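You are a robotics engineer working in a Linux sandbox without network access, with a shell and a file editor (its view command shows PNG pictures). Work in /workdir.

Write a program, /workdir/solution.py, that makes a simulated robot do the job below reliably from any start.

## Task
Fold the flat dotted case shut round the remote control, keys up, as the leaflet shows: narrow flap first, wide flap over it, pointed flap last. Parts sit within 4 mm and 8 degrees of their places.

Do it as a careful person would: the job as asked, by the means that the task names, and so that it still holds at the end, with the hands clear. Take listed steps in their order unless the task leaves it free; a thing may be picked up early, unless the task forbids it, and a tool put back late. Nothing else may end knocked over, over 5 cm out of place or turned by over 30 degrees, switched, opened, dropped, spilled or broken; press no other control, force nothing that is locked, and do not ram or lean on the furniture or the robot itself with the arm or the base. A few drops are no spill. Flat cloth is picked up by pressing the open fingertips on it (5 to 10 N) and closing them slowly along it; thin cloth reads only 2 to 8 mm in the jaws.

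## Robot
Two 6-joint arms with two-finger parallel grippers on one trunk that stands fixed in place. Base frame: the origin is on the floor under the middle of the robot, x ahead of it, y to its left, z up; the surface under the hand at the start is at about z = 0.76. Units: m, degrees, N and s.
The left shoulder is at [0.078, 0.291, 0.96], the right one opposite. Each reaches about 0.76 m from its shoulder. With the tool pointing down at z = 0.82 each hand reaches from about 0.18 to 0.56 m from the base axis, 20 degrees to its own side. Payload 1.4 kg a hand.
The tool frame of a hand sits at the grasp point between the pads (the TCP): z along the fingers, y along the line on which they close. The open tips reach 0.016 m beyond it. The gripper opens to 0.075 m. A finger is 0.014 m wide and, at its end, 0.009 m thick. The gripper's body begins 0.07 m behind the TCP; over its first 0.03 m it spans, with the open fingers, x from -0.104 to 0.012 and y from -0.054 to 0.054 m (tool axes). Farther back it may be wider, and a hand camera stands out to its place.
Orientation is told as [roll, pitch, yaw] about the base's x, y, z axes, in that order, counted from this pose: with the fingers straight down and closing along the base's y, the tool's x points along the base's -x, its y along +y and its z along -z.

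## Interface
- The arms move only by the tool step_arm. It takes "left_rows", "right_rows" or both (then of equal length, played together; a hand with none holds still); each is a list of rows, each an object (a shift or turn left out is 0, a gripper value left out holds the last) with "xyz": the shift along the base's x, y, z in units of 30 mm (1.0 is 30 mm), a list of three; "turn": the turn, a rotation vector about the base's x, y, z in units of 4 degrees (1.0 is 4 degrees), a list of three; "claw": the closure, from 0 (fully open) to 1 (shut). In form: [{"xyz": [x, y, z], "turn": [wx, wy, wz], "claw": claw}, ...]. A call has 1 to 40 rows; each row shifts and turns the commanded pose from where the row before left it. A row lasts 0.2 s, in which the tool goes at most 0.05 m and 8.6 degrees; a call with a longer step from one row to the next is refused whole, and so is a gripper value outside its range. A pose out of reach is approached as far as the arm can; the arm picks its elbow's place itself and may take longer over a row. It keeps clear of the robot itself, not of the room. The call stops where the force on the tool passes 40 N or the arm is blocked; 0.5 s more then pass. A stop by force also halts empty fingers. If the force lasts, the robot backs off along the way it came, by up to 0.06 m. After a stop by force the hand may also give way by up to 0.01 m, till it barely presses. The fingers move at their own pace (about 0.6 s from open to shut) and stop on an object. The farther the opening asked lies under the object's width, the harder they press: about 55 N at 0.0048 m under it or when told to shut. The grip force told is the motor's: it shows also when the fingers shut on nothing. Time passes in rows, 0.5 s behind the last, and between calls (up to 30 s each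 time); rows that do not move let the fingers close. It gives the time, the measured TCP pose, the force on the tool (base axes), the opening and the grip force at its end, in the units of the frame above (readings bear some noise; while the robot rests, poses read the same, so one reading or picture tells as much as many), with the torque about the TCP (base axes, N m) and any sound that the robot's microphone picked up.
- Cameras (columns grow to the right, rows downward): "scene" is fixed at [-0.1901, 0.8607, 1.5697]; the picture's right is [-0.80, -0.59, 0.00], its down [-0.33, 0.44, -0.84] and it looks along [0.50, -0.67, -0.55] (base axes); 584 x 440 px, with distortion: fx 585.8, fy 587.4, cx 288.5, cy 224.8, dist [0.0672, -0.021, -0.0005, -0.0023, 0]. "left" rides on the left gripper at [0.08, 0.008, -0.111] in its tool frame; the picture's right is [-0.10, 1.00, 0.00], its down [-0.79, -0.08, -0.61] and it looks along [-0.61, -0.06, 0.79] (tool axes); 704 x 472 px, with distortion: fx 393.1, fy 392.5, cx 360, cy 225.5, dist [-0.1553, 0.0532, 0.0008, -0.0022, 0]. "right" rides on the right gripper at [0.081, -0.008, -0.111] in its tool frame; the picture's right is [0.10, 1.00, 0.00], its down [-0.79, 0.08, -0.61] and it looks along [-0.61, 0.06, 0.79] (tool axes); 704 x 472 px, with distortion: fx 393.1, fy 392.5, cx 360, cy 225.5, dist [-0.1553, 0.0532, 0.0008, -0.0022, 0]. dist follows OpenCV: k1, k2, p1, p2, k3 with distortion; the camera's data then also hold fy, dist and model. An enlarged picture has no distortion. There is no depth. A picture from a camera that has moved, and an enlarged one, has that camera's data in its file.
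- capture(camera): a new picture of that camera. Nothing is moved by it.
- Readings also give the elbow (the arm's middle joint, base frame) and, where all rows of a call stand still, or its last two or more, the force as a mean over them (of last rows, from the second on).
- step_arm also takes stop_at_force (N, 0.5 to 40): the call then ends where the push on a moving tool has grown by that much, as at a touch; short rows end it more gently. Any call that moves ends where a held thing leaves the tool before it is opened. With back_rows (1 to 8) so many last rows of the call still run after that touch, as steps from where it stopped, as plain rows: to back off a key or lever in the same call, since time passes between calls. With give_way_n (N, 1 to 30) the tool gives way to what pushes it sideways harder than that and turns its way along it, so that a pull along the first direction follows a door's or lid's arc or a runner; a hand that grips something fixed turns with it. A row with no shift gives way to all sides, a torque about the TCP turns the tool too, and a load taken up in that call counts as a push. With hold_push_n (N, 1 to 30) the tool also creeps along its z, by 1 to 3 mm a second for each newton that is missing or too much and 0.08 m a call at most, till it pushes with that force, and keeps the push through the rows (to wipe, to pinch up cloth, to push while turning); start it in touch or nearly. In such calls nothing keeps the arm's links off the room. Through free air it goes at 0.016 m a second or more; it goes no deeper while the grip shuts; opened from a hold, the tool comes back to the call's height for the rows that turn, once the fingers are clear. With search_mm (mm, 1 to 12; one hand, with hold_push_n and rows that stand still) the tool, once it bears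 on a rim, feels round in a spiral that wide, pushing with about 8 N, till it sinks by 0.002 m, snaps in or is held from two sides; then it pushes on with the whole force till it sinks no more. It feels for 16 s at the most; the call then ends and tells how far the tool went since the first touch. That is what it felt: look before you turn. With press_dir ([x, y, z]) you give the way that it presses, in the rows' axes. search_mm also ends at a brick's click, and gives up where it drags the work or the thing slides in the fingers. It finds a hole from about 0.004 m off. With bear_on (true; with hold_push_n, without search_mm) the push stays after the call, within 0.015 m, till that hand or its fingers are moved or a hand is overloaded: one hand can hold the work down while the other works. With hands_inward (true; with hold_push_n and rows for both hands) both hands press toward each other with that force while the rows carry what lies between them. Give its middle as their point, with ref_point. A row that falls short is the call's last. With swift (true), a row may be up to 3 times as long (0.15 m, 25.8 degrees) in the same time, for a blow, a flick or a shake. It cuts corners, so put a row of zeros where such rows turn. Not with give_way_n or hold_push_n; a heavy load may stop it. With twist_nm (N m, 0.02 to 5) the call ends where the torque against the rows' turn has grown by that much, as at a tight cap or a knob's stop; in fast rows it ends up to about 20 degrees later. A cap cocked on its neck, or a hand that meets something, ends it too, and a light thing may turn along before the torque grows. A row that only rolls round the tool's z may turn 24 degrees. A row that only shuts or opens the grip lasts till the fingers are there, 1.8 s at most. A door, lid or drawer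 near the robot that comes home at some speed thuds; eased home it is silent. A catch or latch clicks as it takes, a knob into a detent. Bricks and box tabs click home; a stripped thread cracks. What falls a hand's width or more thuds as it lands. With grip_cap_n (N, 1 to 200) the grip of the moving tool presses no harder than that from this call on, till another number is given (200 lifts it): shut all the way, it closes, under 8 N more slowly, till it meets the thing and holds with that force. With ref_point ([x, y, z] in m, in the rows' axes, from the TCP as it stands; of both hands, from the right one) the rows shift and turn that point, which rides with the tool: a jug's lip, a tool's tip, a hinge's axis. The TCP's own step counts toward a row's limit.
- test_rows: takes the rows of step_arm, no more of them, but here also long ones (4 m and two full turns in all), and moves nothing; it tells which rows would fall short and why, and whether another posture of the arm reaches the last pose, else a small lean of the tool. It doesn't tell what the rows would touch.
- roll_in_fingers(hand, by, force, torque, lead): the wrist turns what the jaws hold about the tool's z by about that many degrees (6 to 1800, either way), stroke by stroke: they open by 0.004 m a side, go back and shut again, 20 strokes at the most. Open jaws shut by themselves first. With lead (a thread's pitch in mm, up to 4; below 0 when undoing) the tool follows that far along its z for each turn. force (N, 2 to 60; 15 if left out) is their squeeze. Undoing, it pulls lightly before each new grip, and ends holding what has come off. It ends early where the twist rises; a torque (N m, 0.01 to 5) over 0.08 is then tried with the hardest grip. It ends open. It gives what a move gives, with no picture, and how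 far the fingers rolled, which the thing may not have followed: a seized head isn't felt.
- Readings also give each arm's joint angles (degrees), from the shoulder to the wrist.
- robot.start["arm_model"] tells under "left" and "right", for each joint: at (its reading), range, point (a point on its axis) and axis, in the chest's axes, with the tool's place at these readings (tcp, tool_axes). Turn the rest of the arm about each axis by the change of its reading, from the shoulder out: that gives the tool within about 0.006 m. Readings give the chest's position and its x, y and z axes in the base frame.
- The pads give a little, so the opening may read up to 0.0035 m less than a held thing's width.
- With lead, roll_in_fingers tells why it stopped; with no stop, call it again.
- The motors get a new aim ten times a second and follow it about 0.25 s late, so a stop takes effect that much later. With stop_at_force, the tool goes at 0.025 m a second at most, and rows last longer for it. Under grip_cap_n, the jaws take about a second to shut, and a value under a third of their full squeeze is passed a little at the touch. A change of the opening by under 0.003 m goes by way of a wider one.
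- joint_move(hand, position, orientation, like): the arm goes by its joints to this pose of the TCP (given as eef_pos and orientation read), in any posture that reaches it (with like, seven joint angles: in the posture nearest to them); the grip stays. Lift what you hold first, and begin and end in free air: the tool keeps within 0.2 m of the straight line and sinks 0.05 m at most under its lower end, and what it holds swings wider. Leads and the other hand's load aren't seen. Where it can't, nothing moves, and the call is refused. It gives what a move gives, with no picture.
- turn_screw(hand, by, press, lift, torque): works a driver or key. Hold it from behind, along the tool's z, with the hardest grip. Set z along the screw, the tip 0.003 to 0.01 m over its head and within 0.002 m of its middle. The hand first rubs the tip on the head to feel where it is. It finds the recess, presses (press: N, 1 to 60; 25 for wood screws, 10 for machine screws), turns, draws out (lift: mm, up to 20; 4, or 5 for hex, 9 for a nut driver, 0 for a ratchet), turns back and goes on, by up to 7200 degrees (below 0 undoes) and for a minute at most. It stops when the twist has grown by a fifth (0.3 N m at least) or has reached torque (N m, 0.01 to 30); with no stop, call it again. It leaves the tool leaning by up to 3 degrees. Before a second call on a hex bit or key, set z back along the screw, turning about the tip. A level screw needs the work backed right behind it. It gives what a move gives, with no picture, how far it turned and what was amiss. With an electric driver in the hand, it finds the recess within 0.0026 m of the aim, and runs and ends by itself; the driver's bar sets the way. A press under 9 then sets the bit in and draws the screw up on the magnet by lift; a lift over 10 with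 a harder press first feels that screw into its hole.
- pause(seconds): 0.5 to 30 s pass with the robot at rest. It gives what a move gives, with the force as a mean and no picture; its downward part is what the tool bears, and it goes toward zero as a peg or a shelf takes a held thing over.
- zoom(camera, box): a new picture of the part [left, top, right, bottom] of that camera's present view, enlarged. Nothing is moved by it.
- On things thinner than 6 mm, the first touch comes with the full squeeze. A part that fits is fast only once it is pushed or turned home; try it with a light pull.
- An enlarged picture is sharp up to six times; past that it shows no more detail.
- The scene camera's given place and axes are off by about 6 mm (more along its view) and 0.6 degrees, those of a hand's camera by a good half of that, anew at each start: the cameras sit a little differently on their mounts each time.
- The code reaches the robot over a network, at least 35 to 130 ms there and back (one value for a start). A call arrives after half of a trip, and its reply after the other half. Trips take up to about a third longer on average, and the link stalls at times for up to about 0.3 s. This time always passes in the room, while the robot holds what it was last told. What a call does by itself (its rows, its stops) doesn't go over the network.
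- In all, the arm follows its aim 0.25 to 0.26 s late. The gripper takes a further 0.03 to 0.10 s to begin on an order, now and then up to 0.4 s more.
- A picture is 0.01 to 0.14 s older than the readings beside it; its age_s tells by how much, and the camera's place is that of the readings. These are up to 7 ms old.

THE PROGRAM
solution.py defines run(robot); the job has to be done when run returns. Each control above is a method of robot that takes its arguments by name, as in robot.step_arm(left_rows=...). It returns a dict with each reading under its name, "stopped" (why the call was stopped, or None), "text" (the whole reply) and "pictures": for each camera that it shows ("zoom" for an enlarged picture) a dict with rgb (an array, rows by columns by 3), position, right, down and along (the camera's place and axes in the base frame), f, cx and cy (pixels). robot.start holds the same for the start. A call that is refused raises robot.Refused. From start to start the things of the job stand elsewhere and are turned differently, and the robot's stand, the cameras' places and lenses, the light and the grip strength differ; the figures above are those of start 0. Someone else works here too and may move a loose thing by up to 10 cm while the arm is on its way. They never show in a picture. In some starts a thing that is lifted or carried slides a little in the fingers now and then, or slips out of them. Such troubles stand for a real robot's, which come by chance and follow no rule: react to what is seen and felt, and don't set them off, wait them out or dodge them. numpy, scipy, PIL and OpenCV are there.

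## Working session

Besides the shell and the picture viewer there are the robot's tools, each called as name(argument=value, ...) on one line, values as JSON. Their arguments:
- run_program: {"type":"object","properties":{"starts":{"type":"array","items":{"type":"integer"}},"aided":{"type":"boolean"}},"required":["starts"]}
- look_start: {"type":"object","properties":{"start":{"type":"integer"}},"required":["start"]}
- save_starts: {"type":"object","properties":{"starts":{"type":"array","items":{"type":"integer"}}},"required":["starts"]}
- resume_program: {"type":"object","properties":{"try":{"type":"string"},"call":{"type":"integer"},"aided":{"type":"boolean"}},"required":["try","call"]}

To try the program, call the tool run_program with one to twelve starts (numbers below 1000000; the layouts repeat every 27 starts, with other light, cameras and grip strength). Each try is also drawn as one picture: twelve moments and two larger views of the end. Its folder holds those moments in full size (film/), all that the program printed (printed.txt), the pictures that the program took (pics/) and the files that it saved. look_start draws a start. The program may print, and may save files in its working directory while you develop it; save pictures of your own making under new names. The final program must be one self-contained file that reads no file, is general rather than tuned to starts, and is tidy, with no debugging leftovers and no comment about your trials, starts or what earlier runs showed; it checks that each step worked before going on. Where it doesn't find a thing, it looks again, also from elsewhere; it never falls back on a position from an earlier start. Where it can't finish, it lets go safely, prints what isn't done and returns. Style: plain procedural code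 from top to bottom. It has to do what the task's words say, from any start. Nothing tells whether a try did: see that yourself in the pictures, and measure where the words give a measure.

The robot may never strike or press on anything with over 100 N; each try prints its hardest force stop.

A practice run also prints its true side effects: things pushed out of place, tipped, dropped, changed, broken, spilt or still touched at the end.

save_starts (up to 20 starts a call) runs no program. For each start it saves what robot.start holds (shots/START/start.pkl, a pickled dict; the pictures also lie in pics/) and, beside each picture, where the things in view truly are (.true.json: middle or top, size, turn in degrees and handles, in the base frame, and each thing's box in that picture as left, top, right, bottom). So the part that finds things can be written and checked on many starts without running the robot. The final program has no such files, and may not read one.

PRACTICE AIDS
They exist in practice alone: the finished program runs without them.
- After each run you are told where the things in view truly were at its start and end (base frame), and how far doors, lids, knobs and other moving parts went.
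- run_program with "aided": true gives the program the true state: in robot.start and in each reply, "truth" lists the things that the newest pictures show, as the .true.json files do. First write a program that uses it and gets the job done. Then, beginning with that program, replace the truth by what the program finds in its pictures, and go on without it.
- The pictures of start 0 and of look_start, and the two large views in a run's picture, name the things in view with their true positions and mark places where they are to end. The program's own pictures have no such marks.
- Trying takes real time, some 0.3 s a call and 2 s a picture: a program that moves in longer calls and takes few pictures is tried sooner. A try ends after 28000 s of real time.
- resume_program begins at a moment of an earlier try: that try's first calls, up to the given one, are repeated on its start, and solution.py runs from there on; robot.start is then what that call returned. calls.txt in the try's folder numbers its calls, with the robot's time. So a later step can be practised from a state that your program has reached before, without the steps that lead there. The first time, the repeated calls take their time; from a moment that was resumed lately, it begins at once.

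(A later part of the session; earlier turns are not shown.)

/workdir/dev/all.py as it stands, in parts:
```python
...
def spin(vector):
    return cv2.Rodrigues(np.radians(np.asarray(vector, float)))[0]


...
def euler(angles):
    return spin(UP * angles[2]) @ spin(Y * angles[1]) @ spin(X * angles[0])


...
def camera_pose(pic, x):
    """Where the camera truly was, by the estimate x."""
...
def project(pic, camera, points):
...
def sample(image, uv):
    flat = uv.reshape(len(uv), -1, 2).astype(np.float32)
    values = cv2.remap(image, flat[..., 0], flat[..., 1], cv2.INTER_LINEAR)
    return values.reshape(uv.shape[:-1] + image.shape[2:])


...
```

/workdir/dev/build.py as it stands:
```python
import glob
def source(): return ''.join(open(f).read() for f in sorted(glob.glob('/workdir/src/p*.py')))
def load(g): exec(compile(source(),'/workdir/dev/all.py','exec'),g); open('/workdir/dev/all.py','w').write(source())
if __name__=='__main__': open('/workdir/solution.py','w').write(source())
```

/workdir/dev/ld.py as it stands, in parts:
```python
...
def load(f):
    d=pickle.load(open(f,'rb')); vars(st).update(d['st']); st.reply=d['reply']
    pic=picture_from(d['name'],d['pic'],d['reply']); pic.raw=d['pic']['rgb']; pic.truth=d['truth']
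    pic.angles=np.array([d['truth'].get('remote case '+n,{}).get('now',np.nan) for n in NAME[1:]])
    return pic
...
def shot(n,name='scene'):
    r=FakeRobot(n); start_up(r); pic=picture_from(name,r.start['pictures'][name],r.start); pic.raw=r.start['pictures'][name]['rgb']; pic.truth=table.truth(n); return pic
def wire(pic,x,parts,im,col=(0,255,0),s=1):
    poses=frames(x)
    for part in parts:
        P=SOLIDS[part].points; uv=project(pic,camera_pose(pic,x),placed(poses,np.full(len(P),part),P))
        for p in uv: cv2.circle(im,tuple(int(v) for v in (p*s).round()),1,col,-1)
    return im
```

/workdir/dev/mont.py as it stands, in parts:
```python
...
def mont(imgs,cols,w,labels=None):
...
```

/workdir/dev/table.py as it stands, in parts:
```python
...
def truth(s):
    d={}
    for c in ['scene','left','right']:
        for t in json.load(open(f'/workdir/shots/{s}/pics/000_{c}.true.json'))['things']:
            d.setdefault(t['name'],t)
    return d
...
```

View /workdir/start0/pics/000_scene.png

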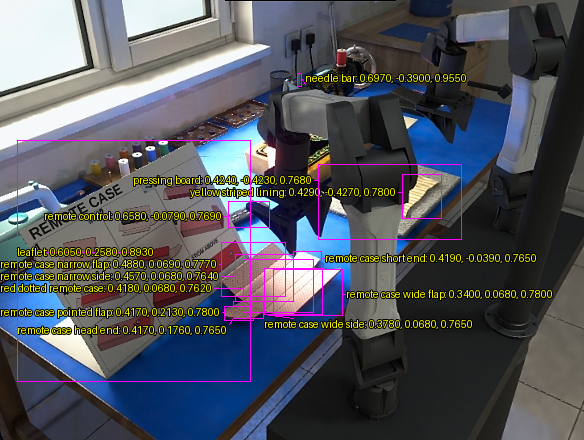

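View /tmp/m.png

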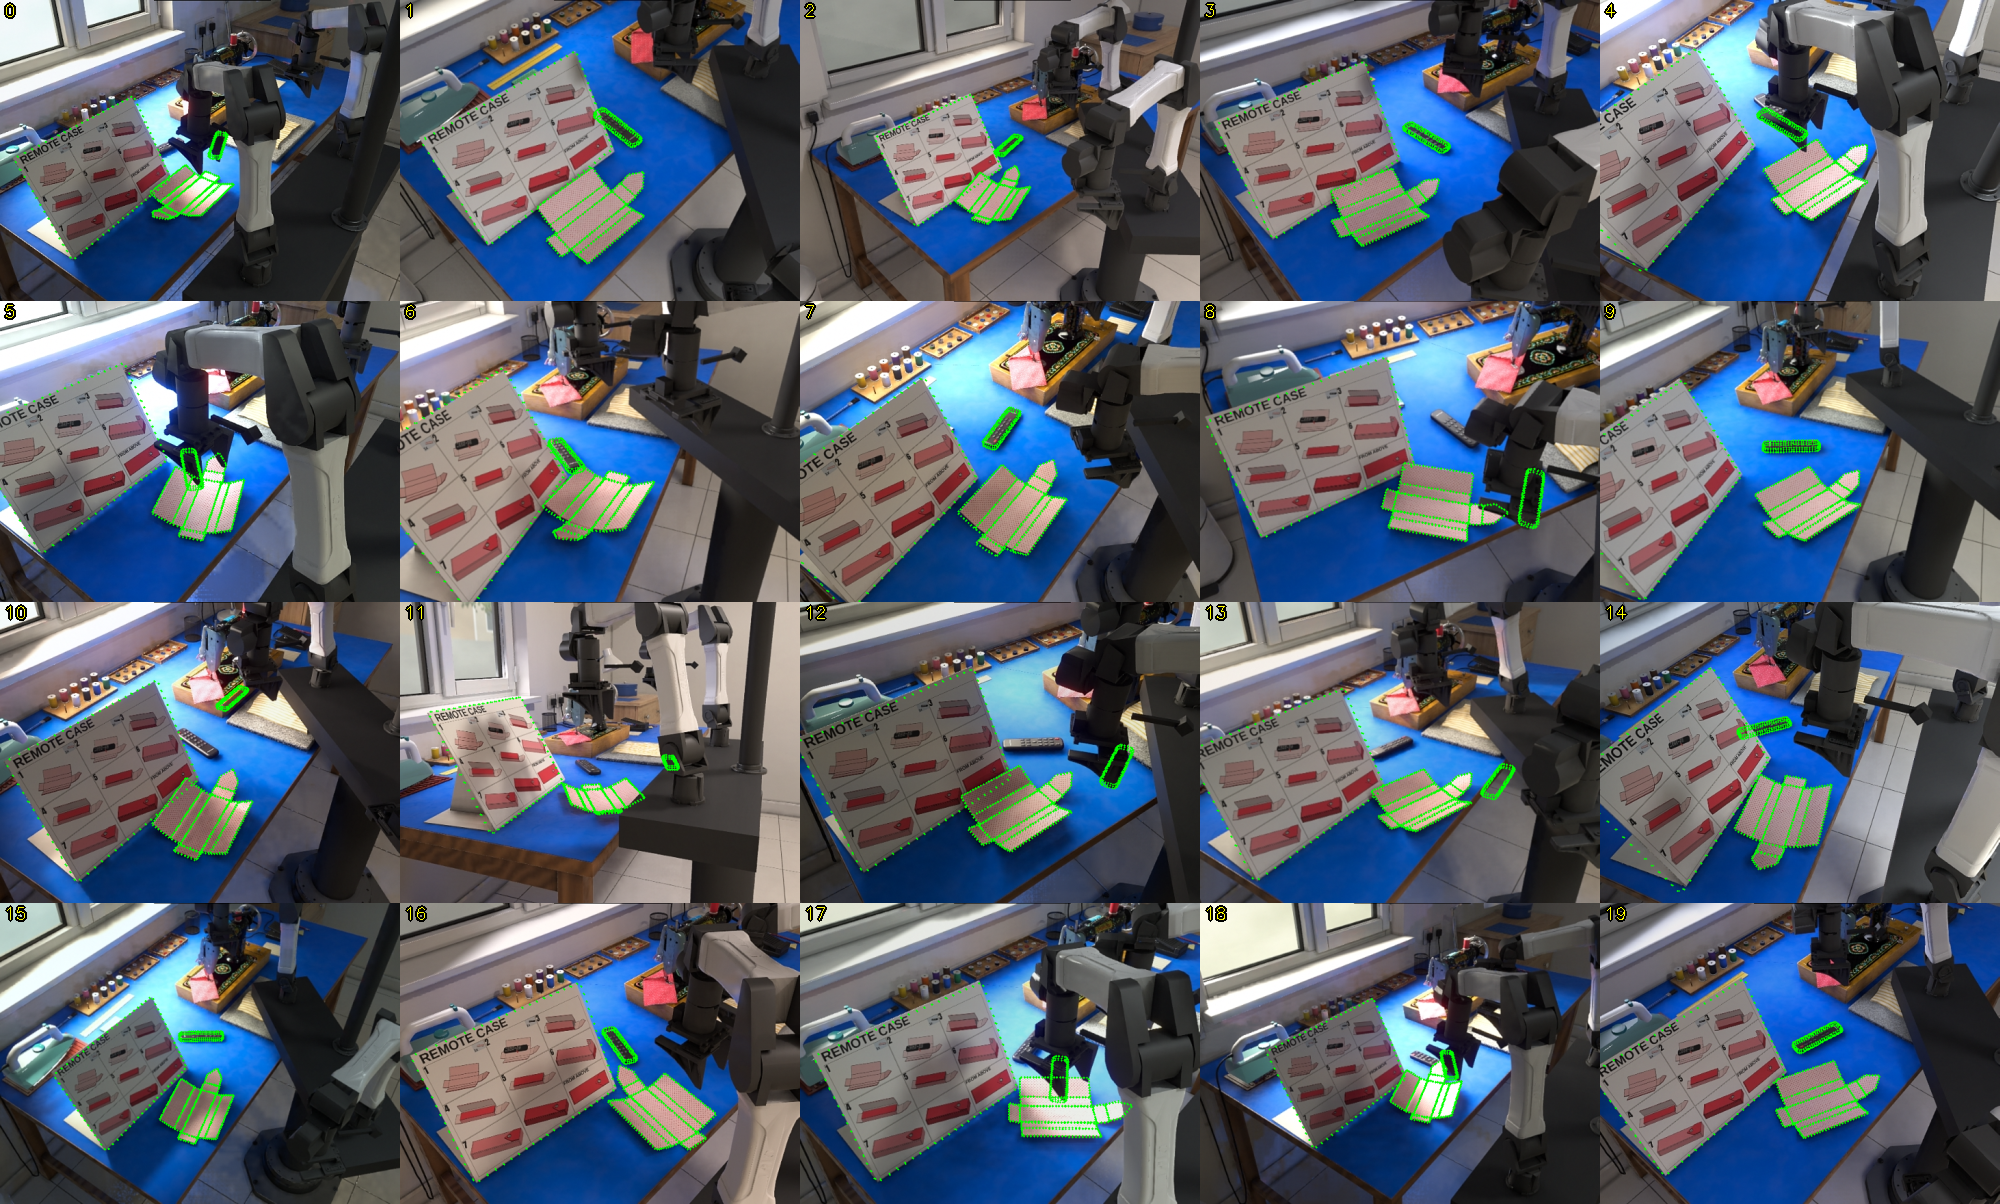

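```bash
cd /workdir; cat > /tmp/b.py <<'E'
exec(open('/workdir/dev/ld.py').read())
found=pickle.load(open('dev/found.pkl','rb'))
ims=[]
for n in range(40):
    pic=shot(n); tr=pic.truth; x=found[n]; l=tr['leaflet']
    face=spin(UP*x[LEAFLET[5]])[:,0]
    c=x[LEAFLET[:2]]-0.0965*face[:2]
    print(n,'L',x[LEAFLET[:2]]*1000,round(x[LEAFLET[5]]),'err',(c-l['centre'][:2])*1000,round((x[LEAFLET[5]]-l['yaw']+45)%90-45),'case',x[:2]*1000,round(x[5]), 'hands',np.array(pickle.load(open(f'shots/{n}/start.pkl','rb'))['left_eef_pos'])*1000)
    if n in(26,31,32,38):
        st.x=x; ims.append(wire(pic,x,PANELS+[LEAFLET_BODY],pic.raw[...,::-1].copy()))
cv2.imwrite('/tmp/m.png',mont(ims,2,584))
E
python3 /tmp/b.py
```

```text
0 L [504.  260.4] 183 err [-4.6  6.9] 1 case [412.7  76. ] 91 hands [299.2 148.5 973. ]
1 L [643.4  65.3] 134 err [4.8 0.2] 1 case [550.2 144.1] 221 hands [250.7 477.4 971.8]Traceback (most recent call last):
  File "/tmp/b.py", line 5, in <module>
    pic=shot(n); tr=pic.truth; x=found[n]; l=tr['leaflet']
                                             ~~^^^^^^^^^^^
KeyError: 'leaflet'
```

```bash
cd /workdir; sed -i "s/l=tr\['leaflet'\]/l=tr.get('leaflet',dict(centre=[0,0],yaw=0))/" /tmp/b.py; python3 /tmp/b.py
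```

```text
0 L [504.  260.4] 183 err [-4.6  6.9] 1 case [412.7  76. ] 91 hands [299.2 148.5 973. ]
1 L [643.4  65.3] 134 err [4.8 0.2] 1 case [550.2 144.1] 221 hands [250.7 477.4 971.8]
2 L [642.6 133.6] 142 err [718.4  73.9] -38 case [530.1 168.6] 247 hands [247.7 479.6 970.9]
3 L [639.4  23.8] 139 err [712.5 -39.2] -41 case [534.6  77.2] 214 hands [ 272.3  447.2 1000.8]
4 L [528.7 239.4] 178 err [-1.9  4.4] 0 case [313.5  78. ] 245 hands [311.  123.3 972.4]
5 L [605.6 235.8] 180 err [-16.9   1.5] -1 case [414.9 109.7] 292 hands [344.5 191.8 972.5]
6 L [625.8  14.8] 138 err [697.8 -49.5] -42 case [455.2  -6.1] 40 hands [269.9  45.8 974. ]
7 L [739.1  95.1] 138 err [810.3  30. ] -42 case [515.5  61.6] 228 hands [315.7 109.8 973.8]
8 L [743.6 183.9] 140 err [817.8 122.1] -40 case [528.2 138.2] 188 hands [340.1 199.  973.5]
9 L [809.3  34.1] 138 err [880.9 -30.6] -42 case [549.8  74.2] 198 hands [267.  455.1 993.7]
10 L [683.1 133.3] 130 err [745.   59.3] 40 case [535.2 155.1] 233 hands [249.5 478.1 970.8]
11 L [477.3 197. ] 185 err [-8.5  5.3] 0 case [324.5 106.1] 123 hands [ 307.2  128.2 1001.4]
12 L [641.7 143. ] 141 err [ -2.1 -13.5] 0 case [479.6  98. ] 226 hands [299.5 147.7 972.6]
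13 L [692.8  66.6] 131 err [755.8  -6.5] 41 case [451.9  27. ] 205 hands [289.3 423.2 970.9]
14 L [532.7 207.9] 183 err [-7.  14.7] 0 case [422.1 157.9] 99 hands [ 277.3  185.  1018.5]
15 L [668.7  51.6] 134 err [736.  -17.5] 44 case [512.2 113.9] 238 hands [267.6 459.7 970.8]
16 L [531.3 271.8] 178 err [ 1.8 -7.3] 1 case [379.8  48.9] 350 hands [ 250.7  105.  1013.9]
17 L [532.1 257.6] 176 err [-8.6 -3.2] -1 case [384.9  50.7] 223 hands [313.2 117.7 975. ]
18 L [578.8 243.2] 179 err [1.3 8.6] 0 case [451.9  75.9] 290 hands [304.8 138.2 972.2]
19 L [693.2  57.7] 134 err [760.5 -11.5] 44 case [455.8  31.5] 199 hands [279.  438.3 970.5]
20 L [553.9 282.6] 178 err [12.3 -0.3] 1 case [394.6 103.6] 133 hands [ 296.5  153.8 1010.3]
21 L [709.9  47.1] 136 err [779.  -20.3] -44 case [512.8  23.1] 227 hands [ 264.4   64.8 1017.2]
22 L [744.5 139.5] 132 err [808.6  67.4] 42 case [464.4  59.9] 29 hands [ 271.1  450.4 1009.9]
23 L [677.  -21.2] 142 err [752.6 -81.2] -38 case [477.9  18.7] 240 hands [288.1 423.2 971.4]
24 L [655.2  10.3] 129 err [716.5 -64.3] 39 case [485.5  18.5] 58 hands [290.8 420.3 969. ]
25 L [726.5  -7.1] 135 err [794.5 -75.5] 45 case [500.4 -12.5] 56 hands [290.3 412.3 967.3]
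26 L [578.3 215. ] 179 err [674.8 213.2] -1 case [408.4 137.8] 297 hands [249.1 478.4 970.8]
27 L [497.8 259.2] 183 err [-10.8   5.6] 1 case [407.5  75.4] 91 hands [301.9 141.6 972.3]
28 L [641.8  61.3] 134 err [ 2.5 -4.4] 1 case [548.8 138.6] 222 hands [250.5 477.2 998.3]
29 L [629.6 135.5] 143 err [706.8  77.7] -37 case [517.9 175.6] 247 hands [247.9 479.9 970.8]
30 L [633.7  26.8] 139 err [706.4 -36.6] -41 case [530.6  84.1] 213 hands [274.5 449.6 971.6]
31 L [544.9 237.5] 180 err [14.4  5.7] 2 case [323.   86.7] 244 hands [311.5 117.6 972.5]
32 L [618.7 239.8] 183 err [715.  244.6] 3 case [419.2 114.4] 292 hands [ 249.   474.1 1027.9]
33 L [634.1  -0.8] 137 err [704.5 -66.9] -43 case [456.8 -30.8] 41 hands [267.7  56.8 973.7]
34 L [739.6  87.7] 137 err [810.4  22.2] -43 case [511.4  55.7] 227 hands [312.1 117.5 973.8]
35 L [753.5 176.1] 141 err [828.3 115. ] -39 case [540.8 124. ] 189 hands [252.1 475.3 972.5]
36 L [794.3  34.6] 139 err [866.9 -29. ] -41 case [537.7  78.2] 198 hands [314.8 113.7 972.8]
37 L [697.5 123.3] 129 err [758.9  48.9] 39 case [548.7 144.6] 233 hands [ 249.3  477.7 1004.2]
38 L [489.5 199. ] 185 err [3.6 7.8] 0 case [334.9 120.2] 124 hands [307.3 127.8 973.4]
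39 L [652.1 140.5] 142 err [  9.3 -13.7] 1 case [490.3 101.5] 226 hands [296.5 153.7 972.6]
```

```bash
cd /workdir; ls runs; ls runs/016*/ | head -50; cat > /tmp/b.py <<'E'
exec(open('/workdir/dev/ld.py').read())
ims=[]
for f in sorted(glob.glob('runs/016*/p0*.pkl')):
    pic=load(f); st.present=[p for p in st.present if p!=LEAFLET_BODY]
    r=fit(pic,[REMOTE_BODY],st.x)
    if r.share>0.8 and r.met.sum()>40:
        g=np.dstack(np.meshgrid(np.linspace(-.1,.1,600),np.linspace(.03,-.03,180),[0.015])).reshape(-1,3)
        P=g@euler(r.x[REMOTE[3:]]).T+r.x[REMOTE[:3]]
        uv=project(pic,camera_pose(pic,r.x),P).reshape(180,600,2)
        ims.append(sample(pic.raw,uv)[...,::-1]); print(f,r.share,r.met.sum(),pic.truth['remote control'])
cv2.imwrite('/tmp/m.png',mont(ims[-4:],2,600))
E
python3 /tmp/b.py
```

```text
002_start1
004_start1
005_start4
006_start25
007_start4
008_start4
009_start18
010_start18
011_start5
012_start16
012_start20
012_start44
013_start13
013_start19
014_start19
015_start23
016_start23
017_start23
018_start23
019_start23
020_start23
021_start23
022_start23
023_start23
calls.txt
film
film.png
log.txt
p003.pkl
p005.pkl
p007.pkl
p009.pkl
p012.pkl
p014.pkl
p016.pkl
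p018.pkl
p030.pkl
p032.pkl
p034.pkl
p036.pkl
p038.pkl
p050.pkl
p060.pkl
p063.pkl
p072.pkl
p089.pkl
p091.pkl
p098.pkl
p112.pkl
pics
printed.txt
solution.py
runs/016_start23/p034.pkl 0.803921568627451 41 {'name': 'remote control', 'centre': [0.442, -0.285, 0.769], 'size': [0.046, 0.175, 0.017], 'yaw': -177.0, 'tilt': 0, 'foot_top_z': [0.76, 0.777]}
runs/016_start23/p072.pkl 0.9591836734693877 47 {'name': 'remote control', 'centre': [0.402, -0.059, 0.772], 'size': [0.046, 0.175, 0.017], 'yaw': -51.0, 'tilt': 0, 'foot_top_z': [0.763, 0.78]}
runs/016_start23/p098.pkl 0.9056603773584906 48 {'name': 'remote control', 'centre': [0.406, -0.064, 0.772], 'size': [0.046, 0.175, 0.017], 'yaw': -49.0, 'tilt': 0, 'foot_top_z': [0.763, 0.78]}
```

View /tmp/m.png

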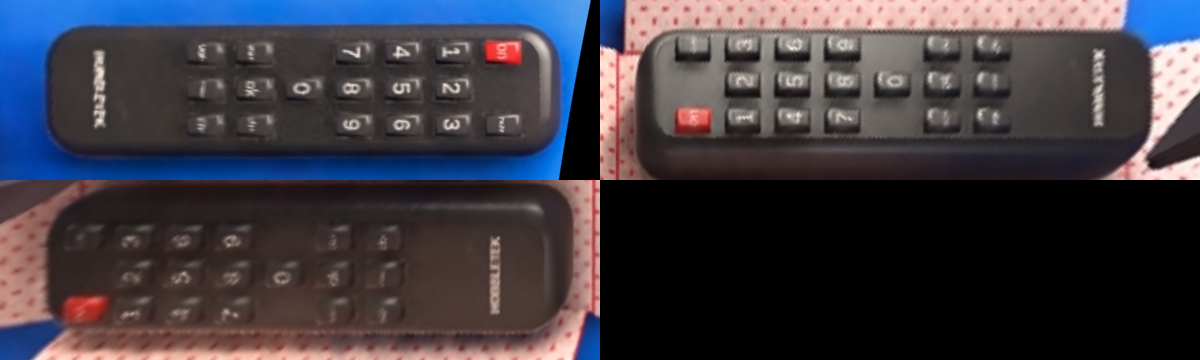

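```bash
cd /workdir; cat > /tmp/c.py <<'E'
exec(open('/workdir/dev/ld.py').read())
ims=[]
fs=sorted(glob.glob('runs/02[0-3]*/p*.pkl')); print(len(fs))
for f in fs[1::len(fs)//6][:6]:
    pic=load(f); print(f,pic.angles)
    c=np.dstack([pic.blue,(1-pic.blue-pic.red).clip(0,1)*pic.light,pic.red])*255*(0.3+0.7*pic.clear[...,None])
    ims+=[pic.raw[...,::-1],c.astype(np.uint8)]
cv2.imwrite('/tmp/m2.png',mont(ims,4,400))
E
python3 /tmp/c.py
```

```text
65
runs/020_start23/p004.pkl [ 7.3 14.1  6.9 14.1 14.  10.8 13.6]
runs/020_start23/p067.pkl [101.   82.3   0.   35.1  13.9   8.9  13. ]
runs/020_start23/p109.pkl [101.1  82.2  18.4 105.   13.9   7.7  12.8]
runs/022_start23/p012.pkl [ 7.  62.5  6.5 14.  14.  10.7 13.5]
runs/023_start23/p004.pkl [ 7.3 14.1  6.9 14.1 14.  10.8 13.6]
runs/023_start23/p069.pkl [89.8 31.8 90.3 31.  13.8  9.5 13. ]
```

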